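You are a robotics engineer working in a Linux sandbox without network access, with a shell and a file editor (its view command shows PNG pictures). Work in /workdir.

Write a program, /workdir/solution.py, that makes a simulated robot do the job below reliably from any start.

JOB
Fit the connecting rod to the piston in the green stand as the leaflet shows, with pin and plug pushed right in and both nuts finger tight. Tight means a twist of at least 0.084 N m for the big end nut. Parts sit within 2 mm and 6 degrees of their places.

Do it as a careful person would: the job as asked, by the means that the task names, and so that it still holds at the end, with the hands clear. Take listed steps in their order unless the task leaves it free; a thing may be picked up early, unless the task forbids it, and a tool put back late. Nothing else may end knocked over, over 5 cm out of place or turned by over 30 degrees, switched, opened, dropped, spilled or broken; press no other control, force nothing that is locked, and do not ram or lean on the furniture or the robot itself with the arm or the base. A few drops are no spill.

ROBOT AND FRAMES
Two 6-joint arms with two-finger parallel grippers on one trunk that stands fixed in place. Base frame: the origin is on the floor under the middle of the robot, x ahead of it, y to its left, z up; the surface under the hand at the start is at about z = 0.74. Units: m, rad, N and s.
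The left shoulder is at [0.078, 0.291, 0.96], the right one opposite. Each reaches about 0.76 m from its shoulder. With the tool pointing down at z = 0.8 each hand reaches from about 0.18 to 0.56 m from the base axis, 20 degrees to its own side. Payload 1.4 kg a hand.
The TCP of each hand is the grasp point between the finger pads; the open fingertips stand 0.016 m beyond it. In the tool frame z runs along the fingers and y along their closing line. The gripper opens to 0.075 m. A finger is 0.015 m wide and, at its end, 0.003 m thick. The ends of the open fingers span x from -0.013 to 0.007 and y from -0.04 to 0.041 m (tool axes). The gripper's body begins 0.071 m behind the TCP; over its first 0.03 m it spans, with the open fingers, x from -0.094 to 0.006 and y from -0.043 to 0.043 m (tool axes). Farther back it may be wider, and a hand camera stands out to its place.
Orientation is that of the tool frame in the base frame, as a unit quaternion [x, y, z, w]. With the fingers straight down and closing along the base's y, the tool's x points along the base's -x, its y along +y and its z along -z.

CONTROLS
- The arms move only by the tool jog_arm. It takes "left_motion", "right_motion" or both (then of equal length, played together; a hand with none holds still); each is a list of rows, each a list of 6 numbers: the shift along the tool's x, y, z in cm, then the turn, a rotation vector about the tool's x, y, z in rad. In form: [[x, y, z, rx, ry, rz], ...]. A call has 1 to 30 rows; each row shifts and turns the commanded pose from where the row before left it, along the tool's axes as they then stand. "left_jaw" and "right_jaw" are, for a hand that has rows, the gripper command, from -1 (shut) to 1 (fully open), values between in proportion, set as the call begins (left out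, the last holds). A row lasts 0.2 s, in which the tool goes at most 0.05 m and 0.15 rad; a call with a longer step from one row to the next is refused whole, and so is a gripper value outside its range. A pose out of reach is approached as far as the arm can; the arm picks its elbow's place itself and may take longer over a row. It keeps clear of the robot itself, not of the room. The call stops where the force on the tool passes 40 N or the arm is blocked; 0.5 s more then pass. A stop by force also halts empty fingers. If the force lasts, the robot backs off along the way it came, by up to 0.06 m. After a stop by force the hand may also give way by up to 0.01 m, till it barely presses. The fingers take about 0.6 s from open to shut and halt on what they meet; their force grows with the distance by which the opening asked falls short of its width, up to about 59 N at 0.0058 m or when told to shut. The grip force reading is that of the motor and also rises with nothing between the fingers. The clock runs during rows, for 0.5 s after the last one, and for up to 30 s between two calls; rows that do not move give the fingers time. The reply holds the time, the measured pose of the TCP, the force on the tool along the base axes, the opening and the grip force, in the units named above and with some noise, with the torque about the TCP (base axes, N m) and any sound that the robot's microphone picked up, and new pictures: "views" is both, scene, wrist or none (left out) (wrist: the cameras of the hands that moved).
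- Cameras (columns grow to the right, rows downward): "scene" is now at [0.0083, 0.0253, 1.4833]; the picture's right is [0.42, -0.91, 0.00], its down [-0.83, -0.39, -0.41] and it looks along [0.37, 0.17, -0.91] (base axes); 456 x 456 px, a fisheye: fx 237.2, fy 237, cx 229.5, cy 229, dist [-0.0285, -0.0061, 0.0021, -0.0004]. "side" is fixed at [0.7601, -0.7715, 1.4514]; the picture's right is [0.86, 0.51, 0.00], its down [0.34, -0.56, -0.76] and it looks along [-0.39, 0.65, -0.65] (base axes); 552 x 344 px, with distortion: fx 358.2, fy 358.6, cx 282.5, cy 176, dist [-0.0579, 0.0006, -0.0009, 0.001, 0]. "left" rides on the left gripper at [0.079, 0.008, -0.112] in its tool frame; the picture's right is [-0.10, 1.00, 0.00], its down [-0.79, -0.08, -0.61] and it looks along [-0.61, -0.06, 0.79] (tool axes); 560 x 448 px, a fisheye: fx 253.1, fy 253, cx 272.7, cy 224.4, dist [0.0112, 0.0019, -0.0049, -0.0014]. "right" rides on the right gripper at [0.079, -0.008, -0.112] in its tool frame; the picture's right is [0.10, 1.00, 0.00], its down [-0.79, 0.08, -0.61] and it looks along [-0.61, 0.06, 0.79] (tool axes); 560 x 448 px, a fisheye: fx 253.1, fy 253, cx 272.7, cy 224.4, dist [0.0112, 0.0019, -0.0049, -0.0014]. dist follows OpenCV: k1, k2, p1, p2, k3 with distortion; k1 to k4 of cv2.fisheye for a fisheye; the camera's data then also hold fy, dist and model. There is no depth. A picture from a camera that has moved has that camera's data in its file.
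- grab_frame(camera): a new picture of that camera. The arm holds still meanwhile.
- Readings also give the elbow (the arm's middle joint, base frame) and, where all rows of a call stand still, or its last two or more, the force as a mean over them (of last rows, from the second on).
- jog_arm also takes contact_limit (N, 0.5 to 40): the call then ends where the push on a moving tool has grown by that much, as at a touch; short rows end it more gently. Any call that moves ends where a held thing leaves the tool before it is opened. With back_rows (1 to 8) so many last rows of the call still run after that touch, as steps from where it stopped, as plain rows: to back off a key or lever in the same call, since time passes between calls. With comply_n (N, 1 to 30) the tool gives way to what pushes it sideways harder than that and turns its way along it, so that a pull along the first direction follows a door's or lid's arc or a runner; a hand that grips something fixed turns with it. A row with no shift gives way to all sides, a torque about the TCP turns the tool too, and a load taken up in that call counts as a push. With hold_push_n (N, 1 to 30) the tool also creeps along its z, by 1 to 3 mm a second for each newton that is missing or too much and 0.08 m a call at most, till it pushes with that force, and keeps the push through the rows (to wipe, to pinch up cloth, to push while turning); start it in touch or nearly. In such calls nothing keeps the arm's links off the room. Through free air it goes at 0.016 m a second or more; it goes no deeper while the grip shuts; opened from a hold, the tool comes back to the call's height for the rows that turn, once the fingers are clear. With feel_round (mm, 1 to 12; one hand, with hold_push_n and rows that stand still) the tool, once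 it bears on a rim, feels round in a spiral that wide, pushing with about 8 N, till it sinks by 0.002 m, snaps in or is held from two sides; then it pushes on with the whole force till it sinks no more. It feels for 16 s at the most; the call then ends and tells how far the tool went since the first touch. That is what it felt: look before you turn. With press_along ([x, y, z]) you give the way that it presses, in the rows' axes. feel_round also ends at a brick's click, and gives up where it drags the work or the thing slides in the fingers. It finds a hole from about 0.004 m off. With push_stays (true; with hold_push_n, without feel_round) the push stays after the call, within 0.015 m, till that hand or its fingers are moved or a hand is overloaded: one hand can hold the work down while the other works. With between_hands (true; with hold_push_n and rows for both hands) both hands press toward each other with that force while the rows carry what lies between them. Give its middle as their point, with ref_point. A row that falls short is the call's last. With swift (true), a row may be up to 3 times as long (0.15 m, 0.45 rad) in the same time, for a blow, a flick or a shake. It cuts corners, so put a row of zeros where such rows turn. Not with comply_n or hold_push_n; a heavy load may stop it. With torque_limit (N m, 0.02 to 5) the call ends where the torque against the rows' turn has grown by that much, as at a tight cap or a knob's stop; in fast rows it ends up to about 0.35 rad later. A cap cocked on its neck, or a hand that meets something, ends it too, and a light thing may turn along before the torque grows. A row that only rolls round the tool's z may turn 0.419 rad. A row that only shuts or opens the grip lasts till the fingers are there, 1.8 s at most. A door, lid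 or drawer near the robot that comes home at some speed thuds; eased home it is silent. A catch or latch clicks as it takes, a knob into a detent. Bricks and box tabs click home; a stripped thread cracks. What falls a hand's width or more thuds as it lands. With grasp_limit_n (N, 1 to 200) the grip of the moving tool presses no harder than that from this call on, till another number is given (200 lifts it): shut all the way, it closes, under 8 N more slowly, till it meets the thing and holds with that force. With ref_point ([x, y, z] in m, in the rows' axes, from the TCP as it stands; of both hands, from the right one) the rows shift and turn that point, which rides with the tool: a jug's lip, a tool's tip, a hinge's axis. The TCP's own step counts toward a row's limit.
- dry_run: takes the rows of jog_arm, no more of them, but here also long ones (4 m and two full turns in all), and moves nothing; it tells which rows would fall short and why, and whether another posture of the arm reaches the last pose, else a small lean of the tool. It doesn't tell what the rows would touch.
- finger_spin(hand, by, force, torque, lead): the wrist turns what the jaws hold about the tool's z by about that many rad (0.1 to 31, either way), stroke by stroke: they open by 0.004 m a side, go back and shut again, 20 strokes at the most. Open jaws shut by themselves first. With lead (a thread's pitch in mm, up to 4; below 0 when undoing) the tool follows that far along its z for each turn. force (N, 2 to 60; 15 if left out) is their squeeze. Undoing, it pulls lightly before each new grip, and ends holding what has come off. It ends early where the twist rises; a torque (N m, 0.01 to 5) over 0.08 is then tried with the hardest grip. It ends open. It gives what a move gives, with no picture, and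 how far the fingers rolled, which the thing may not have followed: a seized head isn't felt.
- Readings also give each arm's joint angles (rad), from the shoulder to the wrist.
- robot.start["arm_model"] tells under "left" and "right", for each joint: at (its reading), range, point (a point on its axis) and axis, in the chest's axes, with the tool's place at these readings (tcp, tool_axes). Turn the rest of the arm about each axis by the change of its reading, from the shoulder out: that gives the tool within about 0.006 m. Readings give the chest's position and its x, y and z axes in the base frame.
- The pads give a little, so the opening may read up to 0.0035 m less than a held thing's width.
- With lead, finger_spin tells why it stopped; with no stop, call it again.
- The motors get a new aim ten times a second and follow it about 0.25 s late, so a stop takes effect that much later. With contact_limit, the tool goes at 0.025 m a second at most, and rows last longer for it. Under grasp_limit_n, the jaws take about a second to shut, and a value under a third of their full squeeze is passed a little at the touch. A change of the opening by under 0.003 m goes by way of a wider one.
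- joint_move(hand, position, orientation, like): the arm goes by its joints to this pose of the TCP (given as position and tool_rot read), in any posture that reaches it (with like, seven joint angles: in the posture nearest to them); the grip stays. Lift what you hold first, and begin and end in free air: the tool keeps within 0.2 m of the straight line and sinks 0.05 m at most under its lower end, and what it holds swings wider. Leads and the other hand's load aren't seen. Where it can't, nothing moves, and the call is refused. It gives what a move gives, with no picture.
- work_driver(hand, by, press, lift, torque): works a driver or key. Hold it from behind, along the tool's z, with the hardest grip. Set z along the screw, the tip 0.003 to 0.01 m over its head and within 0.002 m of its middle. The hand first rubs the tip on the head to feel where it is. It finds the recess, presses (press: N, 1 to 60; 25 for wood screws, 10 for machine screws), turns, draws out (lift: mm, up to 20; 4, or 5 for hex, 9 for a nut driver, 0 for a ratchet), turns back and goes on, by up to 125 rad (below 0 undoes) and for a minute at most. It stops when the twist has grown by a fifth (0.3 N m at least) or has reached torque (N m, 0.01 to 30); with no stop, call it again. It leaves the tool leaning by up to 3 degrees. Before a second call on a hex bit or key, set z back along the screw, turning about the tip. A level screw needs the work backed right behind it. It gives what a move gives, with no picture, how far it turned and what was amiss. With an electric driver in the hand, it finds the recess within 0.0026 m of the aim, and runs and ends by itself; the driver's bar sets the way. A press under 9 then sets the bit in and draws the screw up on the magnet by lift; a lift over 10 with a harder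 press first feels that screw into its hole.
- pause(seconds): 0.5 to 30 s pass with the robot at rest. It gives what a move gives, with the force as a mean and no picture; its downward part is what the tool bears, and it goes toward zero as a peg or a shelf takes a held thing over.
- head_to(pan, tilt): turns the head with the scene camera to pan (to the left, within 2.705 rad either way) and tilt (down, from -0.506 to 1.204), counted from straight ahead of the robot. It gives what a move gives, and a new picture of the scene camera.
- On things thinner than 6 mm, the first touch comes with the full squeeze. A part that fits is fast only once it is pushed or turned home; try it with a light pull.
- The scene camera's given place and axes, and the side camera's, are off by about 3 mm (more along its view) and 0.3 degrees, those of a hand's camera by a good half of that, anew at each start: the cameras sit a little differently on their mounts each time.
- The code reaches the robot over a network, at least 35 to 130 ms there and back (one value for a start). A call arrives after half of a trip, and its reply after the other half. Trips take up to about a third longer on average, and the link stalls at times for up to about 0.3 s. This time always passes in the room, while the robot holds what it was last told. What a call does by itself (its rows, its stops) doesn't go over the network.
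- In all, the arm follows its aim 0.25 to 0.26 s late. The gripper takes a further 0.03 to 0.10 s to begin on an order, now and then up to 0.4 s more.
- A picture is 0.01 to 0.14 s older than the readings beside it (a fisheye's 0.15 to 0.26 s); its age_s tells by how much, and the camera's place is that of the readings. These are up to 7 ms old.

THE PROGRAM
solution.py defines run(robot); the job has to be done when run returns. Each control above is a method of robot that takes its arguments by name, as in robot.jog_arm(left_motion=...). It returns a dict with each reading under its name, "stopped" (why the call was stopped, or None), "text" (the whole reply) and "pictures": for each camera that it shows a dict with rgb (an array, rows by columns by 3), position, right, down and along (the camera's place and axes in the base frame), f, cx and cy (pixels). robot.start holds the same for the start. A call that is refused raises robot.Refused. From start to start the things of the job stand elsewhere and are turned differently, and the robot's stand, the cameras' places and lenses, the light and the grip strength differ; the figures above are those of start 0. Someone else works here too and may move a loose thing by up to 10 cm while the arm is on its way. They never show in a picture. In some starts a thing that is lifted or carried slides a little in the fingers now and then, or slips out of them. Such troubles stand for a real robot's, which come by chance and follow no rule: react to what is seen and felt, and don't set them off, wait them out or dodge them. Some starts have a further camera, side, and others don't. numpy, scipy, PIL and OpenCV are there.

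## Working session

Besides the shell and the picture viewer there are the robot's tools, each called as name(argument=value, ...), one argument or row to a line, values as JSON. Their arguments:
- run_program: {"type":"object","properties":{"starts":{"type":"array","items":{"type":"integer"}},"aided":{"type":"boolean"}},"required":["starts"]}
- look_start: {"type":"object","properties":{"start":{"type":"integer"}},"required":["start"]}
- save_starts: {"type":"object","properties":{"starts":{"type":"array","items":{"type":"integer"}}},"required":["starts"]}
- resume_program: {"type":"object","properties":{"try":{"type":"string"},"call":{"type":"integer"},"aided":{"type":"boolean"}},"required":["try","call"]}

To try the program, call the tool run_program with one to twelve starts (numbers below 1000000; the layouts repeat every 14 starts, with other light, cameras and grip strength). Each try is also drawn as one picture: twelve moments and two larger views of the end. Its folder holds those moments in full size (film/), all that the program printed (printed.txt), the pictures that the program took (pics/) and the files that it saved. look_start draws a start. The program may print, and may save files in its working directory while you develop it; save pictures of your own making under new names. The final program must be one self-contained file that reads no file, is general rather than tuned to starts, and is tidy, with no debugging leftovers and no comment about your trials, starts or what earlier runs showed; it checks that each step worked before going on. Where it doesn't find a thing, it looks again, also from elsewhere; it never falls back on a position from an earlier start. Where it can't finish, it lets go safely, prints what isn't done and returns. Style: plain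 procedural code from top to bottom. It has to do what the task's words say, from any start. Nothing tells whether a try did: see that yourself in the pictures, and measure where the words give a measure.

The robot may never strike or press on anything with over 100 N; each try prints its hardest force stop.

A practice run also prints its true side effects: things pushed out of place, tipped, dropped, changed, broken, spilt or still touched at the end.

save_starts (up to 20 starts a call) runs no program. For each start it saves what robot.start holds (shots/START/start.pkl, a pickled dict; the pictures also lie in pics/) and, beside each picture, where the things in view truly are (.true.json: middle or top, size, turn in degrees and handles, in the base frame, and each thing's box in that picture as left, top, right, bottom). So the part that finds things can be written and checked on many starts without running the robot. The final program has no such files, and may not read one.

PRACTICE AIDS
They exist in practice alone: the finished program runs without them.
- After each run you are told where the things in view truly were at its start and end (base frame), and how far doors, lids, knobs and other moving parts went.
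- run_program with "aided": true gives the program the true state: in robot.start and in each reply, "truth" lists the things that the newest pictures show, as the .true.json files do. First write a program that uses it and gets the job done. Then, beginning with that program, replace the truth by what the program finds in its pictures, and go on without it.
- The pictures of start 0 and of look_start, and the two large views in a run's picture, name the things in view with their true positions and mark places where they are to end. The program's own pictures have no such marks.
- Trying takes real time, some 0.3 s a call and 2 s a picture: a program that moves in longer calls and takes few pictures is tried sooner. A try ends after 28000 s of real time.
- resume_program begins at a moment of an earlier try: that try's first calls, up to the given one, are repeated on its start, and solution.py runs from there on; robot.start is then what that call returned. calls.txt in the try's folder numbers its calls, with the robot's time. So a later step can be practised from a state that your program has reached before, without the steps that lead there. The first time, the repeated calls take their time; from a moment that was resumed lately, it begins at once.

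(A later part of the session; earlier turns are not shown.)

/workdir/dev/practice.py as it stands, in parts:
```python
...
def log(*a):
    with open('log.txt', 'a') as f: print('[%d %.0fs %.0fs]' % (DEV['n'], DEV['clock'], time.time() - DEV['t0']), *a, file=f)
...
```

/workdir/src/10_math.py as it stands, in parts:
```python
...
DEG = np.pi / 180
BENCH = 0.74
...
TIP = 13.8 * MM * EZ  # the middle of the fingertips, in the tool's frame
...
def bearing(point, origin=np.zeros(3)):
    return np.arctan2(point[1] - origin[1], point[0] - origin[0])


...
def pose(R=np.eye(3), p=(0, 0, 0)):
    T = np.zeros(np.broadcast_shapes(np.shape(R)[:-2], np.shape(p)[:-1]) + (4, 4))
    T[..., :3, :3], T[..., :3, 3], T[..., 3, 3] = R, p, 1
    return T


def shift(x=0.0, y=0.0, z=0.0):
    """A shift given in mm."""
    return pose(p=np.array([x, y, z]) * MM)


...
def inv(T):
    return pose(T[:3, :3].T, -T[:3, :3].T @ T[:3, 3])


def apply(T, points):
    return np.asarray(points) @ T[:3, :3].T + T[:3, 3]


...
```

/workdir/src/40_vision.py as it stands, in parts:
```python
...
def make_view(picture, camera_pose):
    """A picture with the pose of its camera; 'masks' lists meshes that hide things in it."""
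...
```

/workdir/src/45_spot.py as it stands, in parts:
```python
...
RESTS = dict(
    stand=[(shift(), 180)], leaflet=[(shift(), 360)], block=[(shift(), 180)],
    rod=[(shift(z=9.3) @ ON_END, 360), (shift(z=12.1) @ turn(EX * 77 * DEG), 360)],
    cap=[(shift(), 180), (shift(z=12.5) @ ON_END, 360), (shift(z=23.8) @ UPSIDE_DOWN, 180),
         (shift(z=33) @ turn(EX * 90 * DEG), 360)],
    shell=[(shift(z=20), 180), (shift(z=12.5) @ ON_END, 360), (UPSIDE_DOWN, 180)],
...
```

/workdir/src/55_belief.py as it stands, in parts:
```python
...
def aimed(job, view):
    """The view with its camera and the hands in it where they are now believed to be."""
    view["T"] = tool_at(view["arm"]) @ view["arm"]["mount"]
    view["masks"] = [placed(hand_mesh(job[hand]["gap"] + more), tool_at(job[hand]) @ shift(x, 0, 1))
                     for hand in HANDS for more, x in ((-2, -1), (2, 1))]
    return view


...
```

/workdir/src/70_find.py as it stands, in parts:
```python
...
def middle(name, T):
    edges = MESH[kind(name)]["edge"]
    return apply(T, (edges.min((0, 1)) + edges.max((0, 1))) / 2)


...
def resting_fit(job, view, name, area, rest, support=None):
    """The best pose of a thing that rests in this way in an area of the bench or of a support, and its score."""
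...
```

```bash
cd /workdir; cat dev/lib.py | head -30; cat > /tmp/q.py <<'EOF'
exec(open('dev/lib.py').read())
import glob
def load(run, n):
    fs = [f for f in sorted(glob.glob('runs/%s/p0*.pkl' % run)) if int(f[-8:-4]) <= n]
    return pickle.load(open(fs[-1], 'rb')), fs[-1]
def tr(d, w): return [(t['centre'], t['yaw'], t['tilt']) for t in d['truth'] or [] if w in t['name']]
import re
for run in sorted(glob.glob('runs/05[5-7]_*')):
    run = run[5:]
    for l in open('runs/%s/log.txt' % run):
        if 'CHECKPOINT plug\n' in l:
            n = int(l[1:].split()[0]); j = pickle.load(open('runs/%s/ck_%d.pkl' % (run, n), 'rb'))
            T = j['at']['plug']; arm = j['left'] if j['left']['holds'] else j['right']
            d, f = load(run, n - 1)
            print(run, n, 'pitch %.1f' % np.degrees(np.arcsin(T[2, 0])), 'z %.1f' % (T[2, 3] * 1e3), 'tip', apply(inv(arm['grip']), TIP) * 1e3, 'lean %.1f' % np.degrees(np.arcsin(arm['grip'][2, 0])), tr(d, 'plug'))
for n in (165, 172, 177, 203, 277): print(n, tr(load('057_start198', n)[0], 'plug'))
for n in (216, 219, 241): print(n, tr(load('057_start197', n)[0], 'shell'))
EOF
python3 /tmp/q.py; for d in runs/04[4-8]_* runs/05*; do [ -f $d/log.txt ] && awk '/plan pin/{p=1} /grasp pin/{p=0} p&&/shut/&&($5>16||$5<12){print FILENAME, $0}' $d/log.txt; done
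```

```text
import pickle,glob,json,os,sys,time
for f in sorted(glob.glob('/workdir/src/*.py')): exec(compile(open(f).read(),f,'exec'))
np.set_printoptions(precision=1,suppress=True,linewidth=220)
_s=open('/workdir/dev/vt.py').read(); exec(_s[_s.index('def draw'):_s.index('def bundle')])
055_start171 169 pitch -0.3 z 757.5 tip [-8.4  0.   1.6] lean 45.1 [([0.385, -0.408, 0.758], -151.0, 90)]
055_start172 163 pitch -0.1 z 757.5 tip [-9.  -0.1  1.9] lean 45.0 [([0.461, 0.062, 0.758], -33.0, 90)]
055_start172 239 pitch -18.6 z 746.1 tip [-12.7   0.2  -1.6] lean 44.6 [([0.327, 0.257, 0.747], 147.0, 73)]
055_start175 170 pitch 0.0 z 757.4 tip [-9.4  0.3  1.3] lean 45.0 [([0.481, -0.057, 0.758], -60.0, 90)]
055_start175 227 pitch -14.3 z 746.2 tip [-12.8   0.3  -2.5] lean 45.4 [([0.55, 0.141, 0.747], -82.0, 73)]
055_start184 171 pitch 0.1 z 757.5 tip [-9.4  0.2  0.6] lean 45.1 [([0.386, -0.044, 0.758], -65.0, 90)]
055_start188 192 pitch -0.0 z 757.3 tip [-8.7  0.1  0.8] lean 44.3 [([0.497, -0.152, 0.758], -64.0, 90)]
055_start188 283 pitch -19.2 z 746.2 tip [-12.2  -0.   -2.6] lean 45.4 [([0.39, 0.091, 0.747], -61.0, 73)]
056_start171 183 pitch -21.3 z 745.9 tip [-11.3  -0.1  -1.8] lean 44.5 [([0.537, -0.161, 0.747], -99.0, 73)]
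056_start172 185 pitch -22.4 z 746.1 tip [-10.9   0.2  -1. ] lean 44.5 [([0.495, -0.063, 0.747], -106.0, 73)]
056_start172 242 pitch -23.3 z 746.0 tip [-11.5   0.1  -1.3] lean 44.2 [([0.496, -0.06, 0.747], -106.0, 73)]
056_start175 212 pitch -18.2 z 746.5 tip [-12.4   0.1  -1.8] lean 44.7 [([0.398, -0.167, 0.747], -130.0, 73)]
056_start178 179 pitch -21.5 z 746.7 tip [-11.7   0.1  -2.4] lean 44.3 [([0.477, -0.317, 0.747], -75.0, 73)]
056_start184 196 pitch -12.3 z 746.0 tip [-12.1   0.2  -1.9] lean 43.7 [([0.446, -0.186, 0.748], -119.0, 90)]
056_start184 244 pitch -21.1 z 745.9 tip [-12.   -0.   -1.3] lean 44.5 [([0.455, -0.186, 0.747], -117.0, 73)]
057_start189 169 pitch -0.0 z 757.4 tip [-11.1  -0.3  -2.1] lean 44.9 [([0.481, -0.056, 0.758], -60.0, 90)]
057_start190 191 pitch -0.2 z 757.9 tip [-12.6  -0.   -2.5] lean 45.4 [([0.421, -0.172, 0.758], -128.0, 90)]
057_start191 244 pitch -0.4 z 757.3 tip [-10.9  -1.   -1.3] lean 45.2 [([0.361, -0.053, 0.758], -74.0, 90)]
057_start192 204 pitch -19.6 z 746.4 tip [-12.   -0.1  -2.3] lean 44.5 [([0.51, -0.341, 0.748], -82.0, 90)]
057_start192 262 pitch -11.4 z 746.3 tip [-11.4  -0.2  -1. ] lean 47.9 [([0.509, -0.341, 0.748], -82.0, 90)]
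057_start192 359 pitch -19.7 z 745.4 tip [-12.4  -0.1  -4.4] lean 44.7 [([0.373, 0.036, 0.747], 44.0, 73)]
057_start193 166 pitch -0.2 z 757.6 tip [-11.4   0.1  -1.8] lean 44.2 [([0.427, -0.096, 0.758], -69.0, 90)]
057_start194 175 pitch -0.1 z 757.7 tip [-11.1   0.3  -1.6] lean 45.9 [([0.522, -0.26, 0.758], -107.0, 90)]
057_start195 173 pitch -0.2 z 757.4 tip [-11.5   0.3  -1.6] lean 44.7 [([0.422, -0.138, 0.758], -122.0, 90)]
057_start196 173 pitch -0.0 z 757.4 tip [-12.3  -0.1  -1.6] lean 45.3 [([0.462, -0.163, 0.758], -76.0, 90)]
057_start197 176 pitch -0.3 z 757.7 tip [-12.2   0.2  -2.6] lean 44.8 [([0.437, -0.174, 0.758], -92.0, 90)]
057_start198 317 pitch -20.8 z 746.8 tip [-10.8   0.2  -0.4] lean 44.5 [([0.308, 0.161, 0.747], -28.0, 73)]
057_start198 401 pitch -19.5 z 745.5 tip [-11.7   0.   -1.7] lean 44.6 [([0.384, 0.13, 0.747], -7.0, 73)]
165 [([0.385, -0.043, 0.758], -65.0, 90)]
172 [([0.498, 0.103, 0.747], -151.0, 73)]
177 [([0.498, 0.103, 0.747], -151.0, 73)]
203 [([0.498, 0.103, 0.747], -151.0, 73)]
277 [([0.498, 0.103, 0.747], -151.0, 73)]
216 [([0.626, 0.074, 0.75], 19.0, 11)]
219 [([0.626, 0.074, 0.75], 19.0, 11)]
241 [([0.621, 0.065, 0.756], 51.0, 36)]
runs/044_start140/log.txt [127 275s 409s]   shut 18.4 [-0.8 -0.1  0.1]
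runs/044_start140/log.txt [158 355s 506s]   shut 38.9 [-0.9  0.5 -0.8]
runs/044_start140/log.txt [222 497s 670s]   shut 0.0 [-2.   1.7 -0.7]
runs/044_start140/log.txt [266 620s 806s]   shut 24.099999999999998 [ 0.3 -1.3  0. ]
runs/044_start140/log.txt [282 668s 858s]   shut 0.7 [-1.8 -0.7 -0.2]
runs/044_start140/log.txt [304 724s 910s]   shut 0.0 [ 2.3 -1.  -1.1]
runs/044_start140/log.txt [328 784s 974s]   shut 0.7 [-0.8  0.8 -1.1]
runs/044_start140/log.txt [346 834s 1027s]   shut 0.0 [0.4 0.3 0.8]
runs/044_start140/log.txt [388 961s 1160s]   shut 0.0 [-1.2 -1.  -0.9]
runs/044_start145/log.txt [134 280s 430s]   shut 18.5 [ 0.4 -0.5 -0.5]
runs/044_start145/log.txt [137 285s 434s]   shut 18.5 [ 0.5 -0.1 -0.7]
runs/044_start146/log.txt [117 258s 387s]   shut 18.4 [ 0.4  0.9 -0.2]
runs/044_start146/log.txt [121 264s 394s]   shut 18.4 [ 0.6  0.5 -0.4]
runs/044_start148/log.txt [116 264s 401s]   shut 18.5 [-0.5  0.2 -0.3]
runs/044_start148/log.txt [120 270s 409s]   shut 18.2 [-0.   0.5 -0.8]
runs/044_start149/log.txt [121 262s 397s]   shut 18.4 [ 0.5 -0.5  0.6]
runs/044_start152/log.txt [116 262s 395s]   shut 18.4 [-1.  -0.3  0.3]
runs/045_start154/log.txt [136 307s 437s]   shut 18.4 [-0.5  0.8  0.3]
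runs/045_start155/log.txt [117 259s 379s]   shut 18.4 [-0.6 -0.5  0. ]
runs/045_start156/log.txt [119 260s 366s]   shut 18.4 [-0.2 -0.5  0.3]
runs/045_start156/log.txt [124 267s 375s]   shut 18.599999999999998 [-2.   0.  -0.3]
runs/045_start157/log.txt [135 330s 517s]   shut 18.4 [-0.7  0.4 -0.3]
runs/045_start157/log.txt [139 336s 523s]   shut 18.4 [-0.8 -0.6 -0.7]
runs/045_start160/log.txt [132 326s 464s]   shut 18.1 [-0.2  0.4 -0.3]
runs/045_start160/log.txt [137 333s 474s]   shut 18.1 [ 0.6  0.4 -1. ]
runs/045_start161/log.txt [121 269s 363s]   shut 18.4 [-0.3  0.8  0.1]
runs/045_start162/log.txt [128 288s 388s]   shut 18.2 [-0.2  0.3 -0.1]
runs/045_start163/log.txt [116 267s 367s]   shut 18.4 [-1.8  0.4  0.3]
runs/045_start164/log.txt [105 222s 316s]   shut 18.4 [-0.1  1.1 -0.2]
runs/048_start169/log.txt [136 301s 436s]   shut 18.5 [-1.  -0.2  0.1]
runs/048_start169/log.txt [140 307s 442s]   shut 18.5 [-0.9 -0.  -0.8]
runs/048_start169/log.txt [144 313s 449s]   shut 18.4 [ 1.   0.5 -2.4]
runs/048_start170/log.txt [119 271s 387s]   shut 18.5 [0.2 0.1 0.1]
runs/050_start170/log.txt [123 265s 351s]   shut 18.5 [-0.4  0.3 -0.1]
runs/050_start170/log.txt [128 272s 358s]   shut 18.5 [-0.2  0.3 -1.6]
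runs/050_start170/log.txt [131 278s 364s]   shut 18.5 [-0.4  0.2 -1.5]
runs/050_start184/log.txt [117 258s 349s]   shut 18.5 [-0.1 -1.4  0.8]
runs/050_start188/log.txt [141 303s 419s]   shut 18.4 [-0.2  1.   0.1]
runs/056_start175/log.txt [118 259s 322s]   shut 18.2 [0.5 0.5 0.2]
runs/056_start178/log.txt [105 221s 271s]   shut 18.4 [-0.2  0.5  0.4]
runs/057_start190/log.txt [119 262s 368s]   shut 18.2 [-0.2 -0.8  0.3]
runs/057_start190/log.txt [125 270s 378s]   shut 18.5 [ 0.2 -0.4  0.1]
runs/057_start192/log.txt [102 211s 305s]   shut 18.3 [-0.6 -0.5  0.2]
runs/057_start193/log.txt [108 237s 336s]   shut 18.4 [-0.1  0.   0.4]
runs/057_start196/log.txt [119 270s 373s]   shut 18.4 [-0.   0.7  0.1]
```

```bash
cd /workdir; cat src/45_spot.py; cat dev/regress.py; sed -n 84,148p src/55_belief.py
```

```text
# ---------------------------------------------------------------- spotting things on the bench by colour and outline

PAINT = dict(stand=GREEN, leaflet=CREAM, block=CREAM, rod=STEEL, cap=STEEL, pin=STEEL, shell=COPPER, plug=COPPER,
             nut=BLACK)
SPOTTED = dict(block=0.5, rod=0.42, cap=0.33, pin=0.3, shell=0.15, plug=0.1, nut=0.25)

# The ways in which each thing can rest on the bench, the usual one first, and the turn after which each repeats.
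ON_END, UPSIDE_DOWN, HALF_TURN = turn(-EY * 90 * DEG), turn(EX * np.pi), turn(EZ * np.pi)
RESTS = dict(
    stand=[(shift(), 180)], leaflet=[(shift(), 360)], block=[(shift(), 180)],
    rod=[(shift(z=9.3) @ ON_END, 360), (shift(z=12.1) @ turn(EX * 77 * DEG), 360)],
    cap=[(shift(), 180), (shift(z=12.5) @ ON_END, 360), (shift(z=23.8) @ UPSIDE_DOWN, 180),
         (shift(z=33) @ turn(EX * 90 * DEG), 360)],
    shell=[(shift(z=20), 180), (shift(z=12.5) @ ON_END, 360), (UPSIDE_DOWN, 180)],
    pin=[(shift(z=7.9), 180), (shift(z=20.5) @ ON_END, 15)],
    plug=[(shift(z=7) @ turn(EY * 17 * DEG), 360), (shift(z=10) @ ON_END, 15)],
    nut=[(shift(), 60), (shift(z=6.5) @ turn(EX * 90 * DEG), 180)])


def grown(mask, border):
    return cv2.dilate(np.uint8(mask), np.ones((2 * border + 1,) * 2, np.uint8)) > 0


def silhouette(view, solid, border=0):
    """A mask of the pixels that a placed solid covers, and where its corner lies in the picture."""
    front = ((solid["tri"][:, 0] - view["T"][:3, 3]) * solid["normal"]).sum(1) < 0
    corners = project(view, solid["tri"][front])
    low = np.floor(corners.min((0, 1))).astype(int) - border
    count = np.zeros(2 * (np.ceil(corners.max((0, 1))).astype(int) + border + 1 - low)[::-1], np.int16)
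    for triangle, sign in zip(np.int32((corners - low + 0.25) * 32), solid["sign"][front]):
        count += cv2.fillConvexPoly(np.zeros_like(count), triangle, int(sign), shift=4)
    return cv2.resize(np.float32(count > 0), None, fx=0.5, fy=0.5, interpolation=cv2.INTER_AREA) > 0.6, low


def covered(view, solids, border):
    """A mask of the whole picture: the pixels on or near these solids, whose long sides the lens bends."""
    mask, share = np.zeros(view["image"].shape[:2], np.uint8), np.arange(12)[:, None] / 12
    for solid in solids:
        ahead = ((solid["tri"] - view["T"][:3, 3]) @ view["T"][:3, 2] > 0.02).any(1)
        corners = solid["tri"][ahead][:, :, None]
        for outline in project(view, corners + share * (np.roll(corners, -1, 1) - corners)):
            cv2.fillPoly(mask, [np.int32(outline.reshape(-1, 2) * 16)], 1, shift=4)
    return grown(mask, border)


def paint_maps(view, sort, known, area):
    """How much each pixel looks like a sort of thing and like bare ground, within an area and apart from known solids.

    An area is a pose on the bench or the block and half its length and width."""
    pixels = np.moveaxis(np.indices(view["image"].shape[:2])[::-1], 0, -1).astype(float)
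    free = in_frame(view, pixels) & ~covered(view, known, 1) & ~covered(view, view["masks"], 4)
    free &= (np.abs(apply(inv(area[0]), on_level(view, pixels, area[0][2, 3]))[..., :2]) < area[1]).all(-1)
    r, g, b = np.moveaxis(np.log(cv2.GaussianBlur(view["image"], (0, 0), 0.6) + 6), -1, 0)
    light, warm, green = (r + g + b) / 3, r - b, g - (r + b) / 2
    bare = free & (warm <= np.percentile(warm[free], 45) + 0.05) if free.any() else ~free
    near = cv2.GaussianBlur(np.float32(bare), (0, 0), 14) + 1e-4
    light, warm, green = (x - np.median(x[bare]) for x in (light, warm, green))

    def ramp(x, low, high):
        return np.float32(np.clip((x - low) / (high - low), 0, 1))

    if area[0][2, 3] > BENCH + 0.005:
        shade = np.maximum(ramp(light, -0.15, -0.4), ramp(warm, 0.3, 0.6))
        return shade * free, np.where(free, 1 - shade, np.float32(0.5))
    light, warm = (x - cv2.GaussianBlur(np.float32(x * bare), (0, 0), 14) / near for x in (light, warm))
    copper, leafy = ramp(warm, 0.55, 0.9), ramp(green, 0.1, 0.25) * ramp(warm, 0.6, 0.4)
    amid_copper = ramp(cv2.GaussianBlur(copper, (0, 0), 3), 0.15, 0.35)
    shades = {GREEN: leafy, COPPER: copper, BLACK: ramp(light, -0.2, -0.6) * (1 - leafy) * (1 - copper),
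              CREAM: ramp(light, 0.1, 0.3) * ramp(warm, 0.1, 0.25),
              STEEL: ramp(warm, 0.07, 0.2) * (1 - leafy) * (1 - amid_copper * (sort == "pin"))}
    ground = ramp(np.abs(light), 0.4, 0.2) * ramp(warm, 0.2, 0.07)
    return shades[PAINT[sort]] * free, np.where(free, ground, np.float32(0.1))


def spot(view, sort, known, area, rests):
    """Likely resting poses of a sort of thing in an area, best first, each with a score up to 1."""
    shade, ground = paint_maps(view, sort, known, area)
    solid, level, found = MESH[sort], area[0][2, 3], []
    size = np.sort(np.ptp(solid["edge"], axis=(0, 1))) * view["focal"][0] / norm((view["T"] - area[0])[:3, 3])
    heat = cv2.GaussianBlur(shade, (0, 0), size[1] / 4) * cv2.blur(ground, (int(2 * size[2]) + 3,) * 2)
    rim = int(np.clip(size[0] / 4, 2, 6))
    for _ in range(6):
        _, peak, _, pixel = cv2.minMaxLoc(heat)
        cv2.circle(heat, pixel, int(0.6 * size[2] + 2), 0, -1)
        if peak < 0.02:
            break
        tried = []
        for rest, period in rests:
            for yaw in np.arange(0, period, 10) * DEG:
                T = turn(EZ * yaw) @ rest
                centre = (apply(T, solid["edge"]).min((0, 1)) + apply(T, solid["edge"]).max((0, 1))) / 2
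                T[:3, 3] += on_level(view, np.array(pixel), level + centre[2]) - centre
                inside, low = silhouette(view, placed(solid, T), rim + 2)
                ring = grown(inside, rim + 1) & ~grown(inside, 1)
                if not inside.any():
                    continue
                reach = int(0.35 * size[2] + 2)
                a, b = (gathered(image, np.argwhere(mask)[:, ::-1] + low, 1 / mask.sum(), reach)
                        for image, mask in ((shade, inside), (0.5 * (ground + 1 - shade), ring)))
                _, score, _, at = cv2.minMaxLoc(a * b * b)
                ends = on_level(view, np.array([pixel, np.add(pixel, at) - reach]), level + centre[2])
                tried.append((score, pose(p=ends[1] - ends[0]) @ T))
        found += sorted(tried, key=lambda entry: -entry[0])[:1]
    return sorted(found, key=lambda entry: -entry[0])


def best_fit(view, solid, guesses, covariance, masks, random, rounds, shade=None):
    """The best of many fits that begin near the guesses, or near the best one so far.

    With a shade, a fit counts for less where it does not lie on that."""
    def tried(guess):
        T, _, score = fit([view], solid, guess, covariance, masks)
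        if shade is None:
            return T, score, score
        inside, low = silhouette(view, placed(solid, T), 6)
        within, around = (lookup(shade, np.argwhere(mask)[None, :32000, ::-1] + low).mean() if mask.any() else 0
                          for mask in (inside, grown(inside, 5) & ~grown(inside, 1)))
        return T, score * min(within / 0.35, 1) + 0.2 * (within - 2 * around - 0.4), score + within - 2 * around

    fits = [tried(T) for T in guesses]
    for _ in range(rounds * bool(fits)):
        fits.append(tried(nudge(max(fits, key=lambda f: f[2])[0], random.multivariate_normal(np.zeros(6), covariance))))
    return max(fits, key=lambda f: f[2], default=(None, 0.0))[:2]


exec(open('/workdir/dev/lib.py').read())
import re
S=[0]
def log(*a):
    if a[0]=='recognise': S[0]=a[-1]
for d in sys.argv[1:]:
    out=[]
    for l in open(f'runs/{d}/log.txt'):
        m=re.match(r'\[(\d+) .*\] recognise (\D+(?: \d)??) \d+ ([\d.]+)$',l.strip()) or re.match(r'\[(\d+) .*\] recognise (nut \d) \d+ ([\d.]+)$',l.strip())
        if not m: continue
        n,name,old=int(m[1]),m[2],float(m[3]); P=pickle.load(open(f'runs/{d}/p{n:04d}.pkl','rb')); job=P['job']; job.setdefault('fallen',[])
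        if name in job['fallen'] and n%int(os.environ.get("K",3)): continue
        hand=[h for h in P['pictures']][0]; v=make_view(P['pictures'][hand],None); v['arm']=job[hand]; aimed(job,v)
        t0=time.time(); r=recognise(job,v,name,.16 if name in job['fallen']+['rod','block'] else .07); T=job['at'][name]
        word = dict(rod='conn', pin='gud').get(name, name.split()[0]); tr=[t for t in P['truth'] or [] if word in t['name']]
        e=min([norm(middle(name,T)-t['centre'])*1e3 for t in tr],default=-1)
        out.append('%d %s%s %.2f>%.2f%s'%(n,name,'*'*(name in job['fallen']),old,S[0],(' e%.0f'%e if e>25 else '') if r else ' NO'))
    print(d,' | '.join(out))
def believe(job, name, T, covariance):
    """Start afresh with a thing that no hand holds."""
    job["at"][name] = T
    job["cov"][slot(name)] = job["cov"][:, slot(name)] = 0
    job["cov"][slot(name), slot(name)] = covariance


def others(job, *names):
    """The meshes of the known things, apart from these."""
    return [placed(MESH[kind(other)], where(job, other)) for other in job["at"] if other not in names]


def look(job, arm):
    """A new picture from a hand's camera."""
    picture = job["robot"].grab_frame(camera=arm["hand"])["pictures"][arm["hand"]]
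    view = make_view(picture, tool_at(arm) @ arm["mount"])
    view["arm"] = arm
    return aimed(job, view)


def aimed(job, view):
    """The view with its camera and the hands in it where they are now believed to be."""
    view["T"] = tool_at(view["arm"]) @ view["arm"]["mount"]
    view["masks"] = [placed(hand_mesh(job[hand]["gap"] + more), tool_at(job[hand]) @ shift(x, 0, 1))
                     for hand in HANDS for more, x in ((-2, -1), (2, 1))]
    return view


def clearest(view, name, T):
    """The view to fit a thing in. On the bench the plug's highlights outdo its outline, so its colour alone is kept."""
    if name != "plug" or T[2, 3] > BENCH + 0.013:
        return view
    warm = np.log((view["image"][..., 0] + 6) / (view["image"][..., 2] + 6))
    copper = 90 * np.clip(warm - np.percentile(warm, 25), 0.12, 0.7) + 100
    return dict(view, image=np.dstack([copper] * 3), only=COPPER, edges=[])


def sight(job, view, name, least=0.5):
    """Fit a resting thing in a hand's picture and, if it matches, learn from that about it and the arm."""
    arm, guess, solid = aimed(job, view)["arm"], job["at"][name], MESH[kind(name)]
    view, (T, rates) = clearest(view, name, guess), error_rates(arm, arm["q"])
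    if name == "pin" and guess[2, 3] < BENCH + 0.013:  # it may roll, and a highlight may have passed for its edge
        job["cov"][slot(name), slot(name)] += spread([0, 3.5, 0], [0, 0, 2], both(rot(EZ * bearing(guess[:3, 0]))))
    carry = carried(guess[:3, 3] - T[:3, 3])
    H = np.zeros((6, len(job["cov"])))
    H[:, slot(name)], H[:, slot(arm["hand"])] = np.eye(6), -carry @ rates
    depth = np.r_[guess[:3, 3] - view["T"][:3, 3], 0, 0, 0] * (0 if name == "stand" else 0.01)
    before = H @ job["cov"] @ H.T + spread(0.2, 0.06, carry) + np.outer(depth, depth)
    found, information, score = search(view, solid, guess, before, others(job, name))
    if score < 0.62:
        begin = search(view, solid, guess, before + spread(2.5, 0.3, carry), others(job, name))[0]
        again = fit([view], solid, guess, before, others(job, name), (2.5, 2, 2), begin)
        found, information, score = max((found, information, score), again, key=lambda f: f[2])
    if score >= least:
        after = np.linalg.inv(np.linalg.inv(before) + information)
        gain = job["cov"] @ H.T @ np.linalg.inv(before)
        step = gain @ between(guess, found)
        job["cov"] -= gain @ (before - after) @ gain.T
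        for hand in HANDS:
            job[hand]["error"] += step[slot(hand)]
        for other in job["at"]:
            job["at"][other] = nudge(job["at"][other], step[slot(other)])
    return score >= least
```

```bash
cd /workdir; awk '$1>="[157" && $1<="[164" && length($1)==4' runs/057_start192/log.txt | cut -c1-160; awk '$1>=157 && $1<=164' runs/057_start192/trace.txt | cut -c1-150;  awk '$1>="[157" && $1<="[210" && length($1)==4' runs/057_start198/log.txt | grep -v "fit \['plug'\] 0.[0-3]" | cut -c1-130 | grep -v "survey \(nut\|cap\|shell\|block\)"; awk '$1>=219 && $1<=237' runs/057_start197/trace.txt | cut -c1-150; cat dev/pv.py | head -30
```

```text
[158 293s 413s]   fit ['plug'] 0.89 [ 0.1  0.2  0.  -0.  -0.2  0.6]
[160 296s 415s]   trim True 1 [0.2 1.1 0. ]
[163 299s 419s]   trim True 2 [ 0.3 -0.8  0.4]
[164 302s 421s]   shut 0.8 [-1.1 -1.4 -1.4]
157 j0 r tip -212.7 -109.6 41.9 | dq 3 -1 0 0 0 -0 | e 1 -5 -3 5 -2 -4 | g 31.9 0 | F -1 -1 -1
159 j10 r tip -212.6 -109.7 18.0 | dq 2 104 10 -117 -1 -6 | e 1 -0 -4 3 -1 1 | g 31.9 0 | F 0 -0 -0
160 j2 r tip -214.4 -108.5 15.8 | dq 4 5 -0 1 -5 -0 | e -2 14 -2 18 -12 0 | g 31.9 0 | F -1 -0 2
161 j2 r tip -214.6 -108.1 15.6 | dq 1 1 0 -1 0 0 | e -1 -2 -3 1 -0 -0 | g 31.9 0 | F -1 -1 1
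162 j2 r tip -214.2 -109.0 15.6 | dq -1 0 -0 -1 0 -0 | e 1 -2 -2 20 18 0 | g 31.9 0 | F -0 0 -0
163 j2 r tip -214.4 -110.1 16.2 | dq 1 -4 -0 7 10 1 | e -1 -26 -2 19 11 -1 | g 31.9 0 | F 0 0 -2
164 j5 r tip -214.5 -111.4 17.6 | dq -1 -7 0 9 2 2 | e 1 -19 -2 10 9 -2 | g 0.8 0 | F 0 0 -2
[157 324s 437s] recognise block 1 0.97030044
[157 324s 437s]   fit ['block'] 0.89 [ 0.1 -0.3  2.4  0.6  2.3 -0. ]
[157 324s 437s]   fit ['plug'] 0.78 [ 0.6  0.4 -1.   0.1 -0.2  1.6]
[157 324s 437s] plan plug right 0.5 None 0.5160229257499754
[159 330s 444s]   fit ['plug'] 0.75 [ 2.  -0.3 -1.6 -1.7  0.1  1.4]
[162 334s 449s]   fit ['plug'] 0.77 [-0.6  0.4 -0.4 -0.1  0.6 -2.8]
[165 338s 453s]   trim True 2 [-0.2 -0.9 -0.8]
[166 340s 454s]   trim True 0 [-0.6 -0.6 -0.9]
[167 342s 456s] NOTE jog_arm stopped in row 4 (right hand): the held thing left the tool; the commanded pose is now the measured o
[168 342s 458s]   shut 0.0 [ 0.9  0.3 -0. ]
[172 352s 471s] recognise block 1 0.986556
[172 352s 471s]   fit ['block'] 0.90 [ 0.1 -0.1  2.5 -0.4 -0.4 -0. ]
[174 357s 478s] recognise block 1 1.0142794
[174 357s 478s]   fit ['block'] 0.91 [ 0.4 -0.8  1.5  1.7 -0.6 -0. ]
[177 368s 489s]   fit ['block'] 0.94 [ 3.1 -0.5  3.1 -4.  -2.9 -3.8]
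[177 368s 489s]   fit ['plug'] 0.63 [ 0.7  8.4  1.8 -0.   0.  91.6]
[177 368s 489s]   fit ['plug'] 0.64 [  0.9   8.4   1.7  -0.    0.  -25.6]
[177 368s 489s]   fit ['plug'] 0.65 [   0.8    8.4    1.7   -0.     0.  -125.6]
[177 368s 490s]   fit ['plug'] 0.41 [  0.5   2.8   0.6  -0.   -0.  -26.2]
[177 368s 490s]   fit ['plug'] 0.43 [ 0.3  2.7  0.6  0.   0.  20.5]
[177 368s 490s]   fit ['plug'] 0.44 [-0.7  1.7  0.4  0.   0.   2.3]
[177 368s 492s]   fit ['plug'] 0.41 [-8.2 -6.6  0.3 -0.   0.  27.1]
[177 368s 492s] recognise plug 2 0.41962257
[180 378s 503s] survey plug 0 0 [380.9 -37.8 747. ]
[183 390s 514s]   fit ['block'] 0.77 [-0.5 -0.3 -0.1 -5.5 -0.8 -1.2]
[183 390s 515s] recognise plug 2 0.18445402
[187 403s 529s] survey plug 0 0 [380.9 -37.8 747. ]
[189 410s 537s]   fit ['block'] 0.92 [-2.7 -0.6  0.6 -0.  -2.1  3.6]
[189 410s 538s] recognise plug 2 0
[192 419s 547s] survey plug 0 0 [380.9 -37.8 747. ]
[195 428s 557s]   fit ['block'] 0.97 [-1.3 -1.7 -0.2 -2.7  2.9 -1.6]
[195 428s 558s] recognise plug 2 0
[199 442s 572s]   fit ['block'] 0.71 [-0.8 -1.1  1.7 -2.4  3.5  0.4]
[199 442s 573s]   fit ['plug'] 0.52 [   3.4   -1.8   -0.     0.     0.  -223.3]
[199 442s 573s]   fit ['plug'] 0.46 [ 2.4  0.8 -0.3 -0.  -0.  41.8]
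[199 442s 573s]   fit ['plug'] 0.50 [  2.4   0.9  -0.4  -0.   -0.  -55.2]
[199 442s 573s]   fit ['plug'] 0.40 [  0.2  -3.7  -0.5  -0.   -0.  -13. ]
[199 442s 573s]   fit ['plug'] 0.40 [ 0.3 -3.8 -0.5 -0.  -0.  31.9]
[199 442s 574s] recognise plug 2 0.23432903
[203 460s 588s]   fit ['block'] 0.89 [ 2.6 -1.5  0.5 -1.6 -7.5  3.5]
[203 460s 589s]   fit ['plug'] 0.42 [ -1.1   3.3  -1.2  -0.   -0.  -50.5]
[203 460s 589s]   fit ['plug'] 0.41 [  -1.4    3.7   -1.5   -0.    -0.  -118.1]
[203 460s 589s]   fit ['plug'] 0.45 [  1.9  11.1   0.1   0.    0.  256.5]
[203 460s 590s]   fit ['plug'] 0.51 [1.3 8.9 1.2 0.  0.  4.6]
[203 460s 590s] recognise plug 2 0.4807634
[203 460s 590s]   fit ['plug'] 0.41 [ -1.    0.9  -1.1  25.6 -35.7 -20.4]
[203 460s 591s]   fit ['plug'] 0.46 [ -1.1   1.   -1.3  21.4 -29.8 -17.8]
[208 478s 606s]   fit ['plug'] 0.58 [  4.4   9.7   0.8  -0.    0.  169.3]
[208 478s 606s]   fit ['plug'] 0.60 [ 4.2  9.8  1.  -0.   0.  80.4]
[208 478s 606s]   fit ['plug'] 0.57 [ 4.  10.   1.  -0.   0.  20.6]
[208 478s 607s] recognise plug 1 0.4731739
[210 485s 613s]   fit ['block'] 0.90 [ 0.4 -0.2  1.5  0.5  0.6 -0. ]
[210 485s 614s] recognise plug 2 0
220 j10 l tip 63.4 83.3 31.7 | dq 1 14 -33 -37 1 1 | e 2 13 9 6 -0 5 | g 55.9 0 | F -5 1 1
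221 j2 l tip 55.2 87.6 13.5 | dq 1 34 -16 31 -19 1 | e -0 16 13 1 -14 -1 | g 55.9 0 | F 2 -1 1
222 j2 l tip 57.8 86.3 21.3 | dq -1 -9 -8 5 1 -0 | e 0 -30 6 -4 -1 0 | g 55.9 0 | F 4 -1 -2
223 j2 l tip 54.8 86.1 17.0 | dq -2 -6 26 -10 -1 0 | e 1 37 -27 10 1 -0 | g 55.9 0 | F -1 -1 1
224 j2 l tip 55.6 87.4 11.9 | dq -1 8 1 -9 -7 -0 | e 0 -9 -3 -10 -10 0 | g 55.9 0 | F 1 0 -1
225 j2 l tip 58.3 87.5 21.4 | dq 0 -3 -30 25 -0 0 | e -0 -36 27 -14 20 -0 | g 55.9 0 | F 2 -1 -1
226 j2 l tip 54.4 89.5 11.8 | dq 5 7 23 -13 9 -0 | e -3 30 -25 12 13 0 | g 55.9 0 | F -4 0 1
227 j2 l tip 57.9 86.1 17.5 | dq -1 12 -38 9 14 1 | e 0 -13 10 -9 14 -1 | g 55.9 0 | F 3 -1 -1
228 j2 l tip 54.3 86.6 14.1 | dq -2 -7 24 -3 -2 -0 | e 1 5 -26 16 -12 0 | g 55.9 0 | F -4 1 0
229 j2 l tip 57.7 86.1 20.3 | dq -2 4 -31 16 -4 0 | e 1 -5 10 -15 4 -0 | g 55.9 0 | F 2 -1 -1
230 j2 l tip 57.3 86.6 18.9 | dq -1 -1 7 -5 1 0 | e 0 -1 -10 5 -1 -0 | g 55.9 0 | F 2 -0 0
231 j2 l tip 54.8 87.6 12.4 | dq 3 9 10 -7 11 -0 | e -2 24 -12 7 -10 0 | g 55.9 0 | F 2 1 4
232 j2 l tip 59.0 86.5 22.3 | dq 0 -22 10 -10 -4 -0 | e -0 -21 -12 10 -13 0 | g 55.9 0 | F -2 -1 -0
233 j2 l tip 53.5 86.3 12.0 | dq -2 20 -6 10 1 -0 | e 1 16 3 4 -1 0 | g 55.9 0 | F -4 1 0
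234 j2 l tip 60.4 86.1 27.0 | dq -0 7 -69 38 -3 1 | e 0 -44 64 -37 -13 -1 | g 55.9 0 | F 4 -1 -1
235 j3 l tip 58.7 88.7 14.2 | dq 7 85 -122 58 14 5 | e -4 -41 151 -46 -13 -4 | g 55.9 0 | F -0 1 2
236 j0 l tip 57.4 88.0 13.6 | dq -1 -33 69 -35 0 -1 | e -1 15 -29 17 -1 1 | g 55.9 0 | F -2 1 2
237 j5 l tip 54.1 89.0 6.1 | dq -0 8 11 -3 1 -0 | e -1 8 -40 20 -2 1 | g 0.0 11 | F 0 0 0
# usage: pv.py dir n [n...] [names=a,b] [zoom=name] [raw=1]: overlays of beliefs
exec(open('/workdir/dev/lib.py').read())
log=print
o=dict(a.split('=') for a in sys.argv if '=' in a); A=[a for a in sys.argv[1:] if '=' not in a]
ims=[]; size=tuple(map(int,o.get('size','600x500').split('x')))
for n in A:
    if 'start' in n: d=n; continue
    P=pickle.load(open(f'runs/{d}/p{int(n):04d}.pkl','rb')); job=P['job']
    hand=[h for h in P['pictures']][0]; pic=P['pictures'][hand]
    if hand=='scene': v=make_view(pic,stated_pose(pic))
    else:
        arm=job[hand]; v=make_view(pic,None); v['arm']=arm; aimed(job,v)
        for nm in o.get('sight','').split(','):
            if nm=='held': sight_held(job,v,spread(1.5,[2,5,2]))
            elif nm: sight(job,v,nm.replace('_',' '))
        aimed(job,v)
    names=[x.replace('_',' ') for x in o.get('names','stand').split(',')]
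    box=None
    if 'zoom' in o:
        if o['zoom']=='all': box=[0,0,*v['image'].shape[1::-1]]
        else:
            z=o['zoom'].replace('_',' '); px=project(v,placed(MESH[kind(z)],where(job,z))['edge'][:,0]); m=float(o.get('m',25)); box=[*(px.min(0)-m),*(px.max(0)+m)]
    sol=[placed(MESH[kind(x)],where(job,x)) for x in names]
    if 'raw' in o: sol=[placed(MESH['nut'],shift(0,0,5000))]
    ims.append(draw(v,sol,box=box,size=size,flip=hand!='scene'))
sheet(ims,int(o.get('cols',2)))
```

```bash
cd /workdir; python3 dev/pv.py 057_start198 180 203 208 275 277 names=cap zoom=cap m=40 cols=3 size=500x420; python3 - <<'EOF'
import pickle, numpy as np
np.set_printoptions(precision=2, suppress=True)
P=pickle.load(open('/workdir/runs/057_start197/p0219.pkl','rb')); print(P['job']['left']['q'])
EOF
grep -n "def joints_for" -A32 src/50_arm.py
```

```text
[-0.19  1.39  0.31  1.05  0.81  0.79]
103:def joints_for(arm, T):
104-    """The joint angles at which the tool truly has these poses, and the angle to spare."""
105-    q, spare = ideal_joints(arm, T)
106-    for _ in range(3):
107-        q, spare = ideal_joints(arm, nudge(T, -error_rates(arm, q)[1] @ arm["error"]))
108-    return q, spare
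109-
110-
111-def windup(arm, q, lag):
112-    """How far motors that trail their commands by a lag run ahead of their joints, and how slack their gears are."""
113-    torque = STIFFNESS * lag - 1.3 * statics(arm, q)[2]
114-    taken = np.tanh(torque / 0.2)
115-    return FLEX * torque + PLAY * taken, 1 - taken ** 2
116-
117-
118-def command_for(arm, q, way, torque=0.0):
119-    """The tool pose to command for joint angles, allowing for the friction of each joint's way, load and torque."""
120-    _, rates, weight = statics(arm, q)
121-    band = np.array([5, 6, 10, 10, 9.5, 10.5]) + np.array([0, 1.8, 0.9, 6.4, 10, 0]) * np.abs(weight)
122-    band = band + np.where(way > 0, *arm["friction"])
123-    torque = torque + WEIGHT.get(arm["holds"], 0) * rates[..., 2, :]
124-    lag = (band * way + [0, -1.5, -2.5, 0, 0, 0]) * 1e-3 + (torque + 0.12 * np.abs(torque) * way) / STIFFNESS
125-    return skeleton(arm, np.clip(q + lag + windup(arm, q, lag)[0], *(arm["limits"] + [0.01, -0.01]).T))[0]
126-
127-
```

View /workdir/v/a.png

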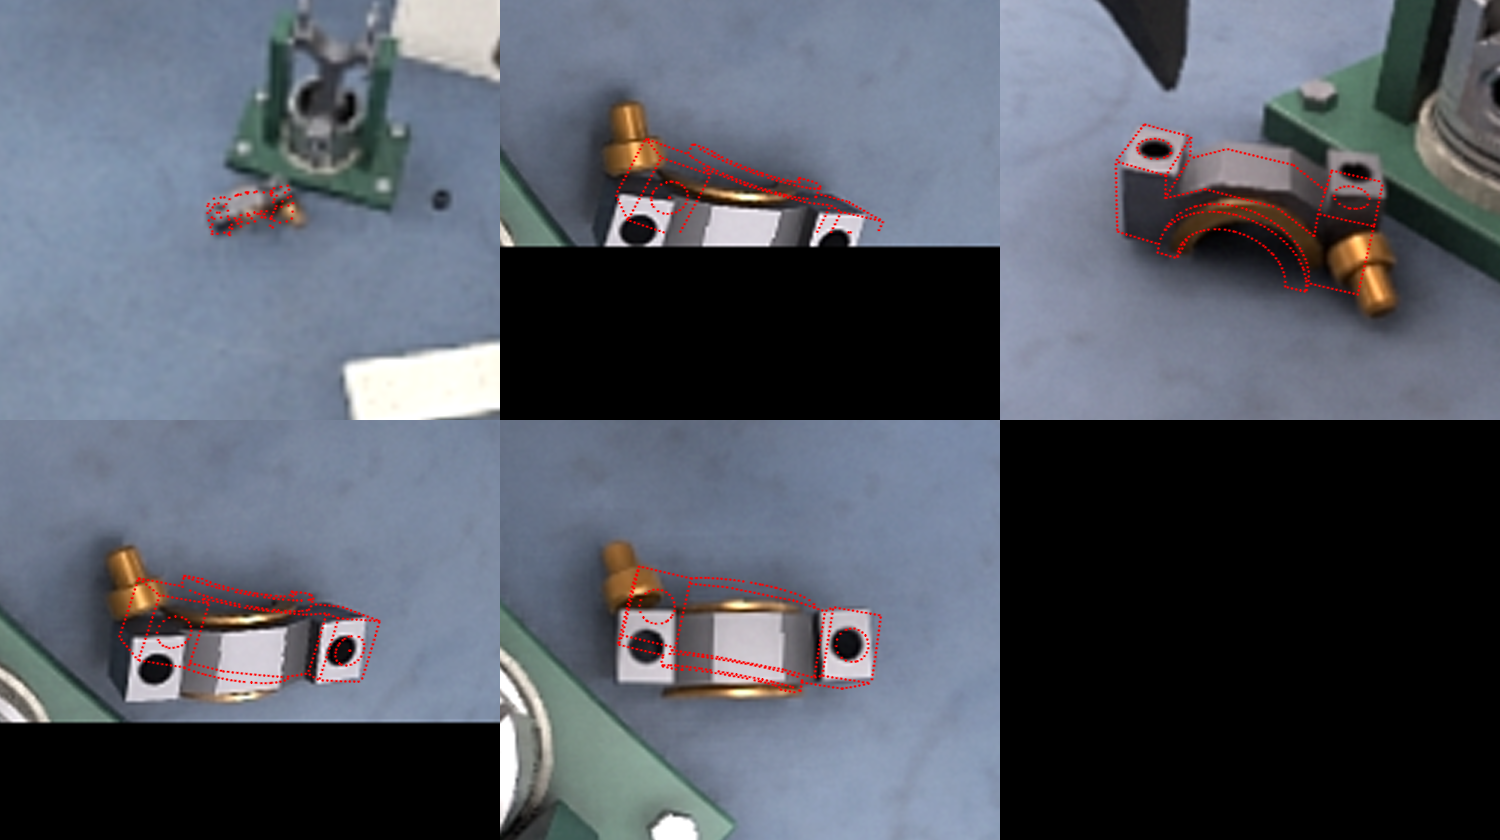

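```bash
cd /workdir; cat > /tmp/q.py <<'EOF'
exec(open('dev/lib.py').read())
import re
def log(*a): pass
LEVEL = (shift(z=8.15), 360)
for d in sorted(glob.glob('runs/05[5-7]_*'))[int(sys.argv[1])::2]:
    for l in open(d + '/log.txt'):
        m = re.match(r'\[(\d+) .*\] plan plug', l)
        if not m: continue
        n = int(m[1]); P = pickle.load(open('%s/p%04d.pkl' % (d, n), 'rb')); job = P['job']
        tr = [t for t in P['truth'] if 'plug' in t['name']]
        if not tr or tr[0]['centre'][2] > 0.755: continue
        hand = [h for h in P['pictures']][0]; v = make_view(P['pictures'][hand], None); v['arm'] = job[hand]; aimed(job, v)
        area = (pose(p=[*middle('plug', job['at']['plug'])[:2], BENCH]), (0.07, 0.07))
        r = [resting_fit(job, v, 'plug', area, rest) for rest in (RESTS['plug'][0], LEVEL)]
        print(d[5:], n, 'true tilt', tr[0]['tilt'], 'down %.2f level %.2f' % (r[0][1], r[1][1]), 'yaw', tr[0]['yaw'], ['%.0f' % (bearing(T[:3, 0]) / DEG - 90) for T, _ in r], flush=True)
EOF
(python3 /tmp/q.py 0 & python3 /tmp/q.py 1; wait) | sort
```

```text
055_start172 207 true tilt 180 down 0.42 level 0.28 yaw 13.0 ['-249', '28']
055_start172 225 true tilt 73 down 0.72 level 0.57 yaw 147.0 ['-43', '-43']
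055_start175 213 true tilt 73 down 0.79 level 0.82 yaw -82.0 ['-70', '-54']
055_start188 248 true tilt 73 down 1.02 level 0.77 yaw -82.0 ['-82', '-88']
055_start188 270 true tilt 73 down 0.78 level 0.74 yaw -61.0 ['-64', '-64']
056_start171 164 true tilt 73 down 0.80 level 0.68 yaw -99.0 ['-89', '-92']
056_start172 166 true tilt 73 down 0.88 level 0.60 yaw -106.0 ['-102', '-101']
056_start172 226 true tilt 73 down 0.75 level 0.78 yaw -106.0 ['-103', '-104']
056_start175 195 true tilt 73 down 0.71 level 0.59 yaw -130.0 ['-108', '-106']
056_start178 164 true tilt 73 down 0.72 level 0.72 yaw -75.0 ['-78', '-80']
056_start184 183 true tilt 90 down 0.87 level 0.65 yaw -119.0 ['-118', '-119']
056_start184 233 true tilt 73 down 0.84 level 0.73 yaw -117.0 ['-120', '-119']
057_start192 187 true tilt 90 down 0.83 level 0.83 yaw -82.0 ['-81', '-82']
057_start192 252 true tilt 90 down 0.80 level 0.74 yaw -82.0 ['-83', '-82']
057_start192 313 true tilt 73 down 0.77 level 0.66 yaw 144.0 ['85', '-250']
057_start192 339 true tilt 73 down 0.79 level 0.73 yaw 44.0 ['-12', '-14']
057_start198 277 true tilt 73 down 0.36 level 0.28 yaw -151.0 ['-68', '-260']
057_start198 303 true tilt 73 down 0.70 level 0.75 yaw -28.0 ['-199', '-199']
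057_start198 367 true tilt 73 down 0.78 level 0.63 yaw 81.0 ['-268', '-269']
057_start198 387 true tilt 73 down 0.74 level 0.70 yaw -7.0 ['-6', '-5']
```

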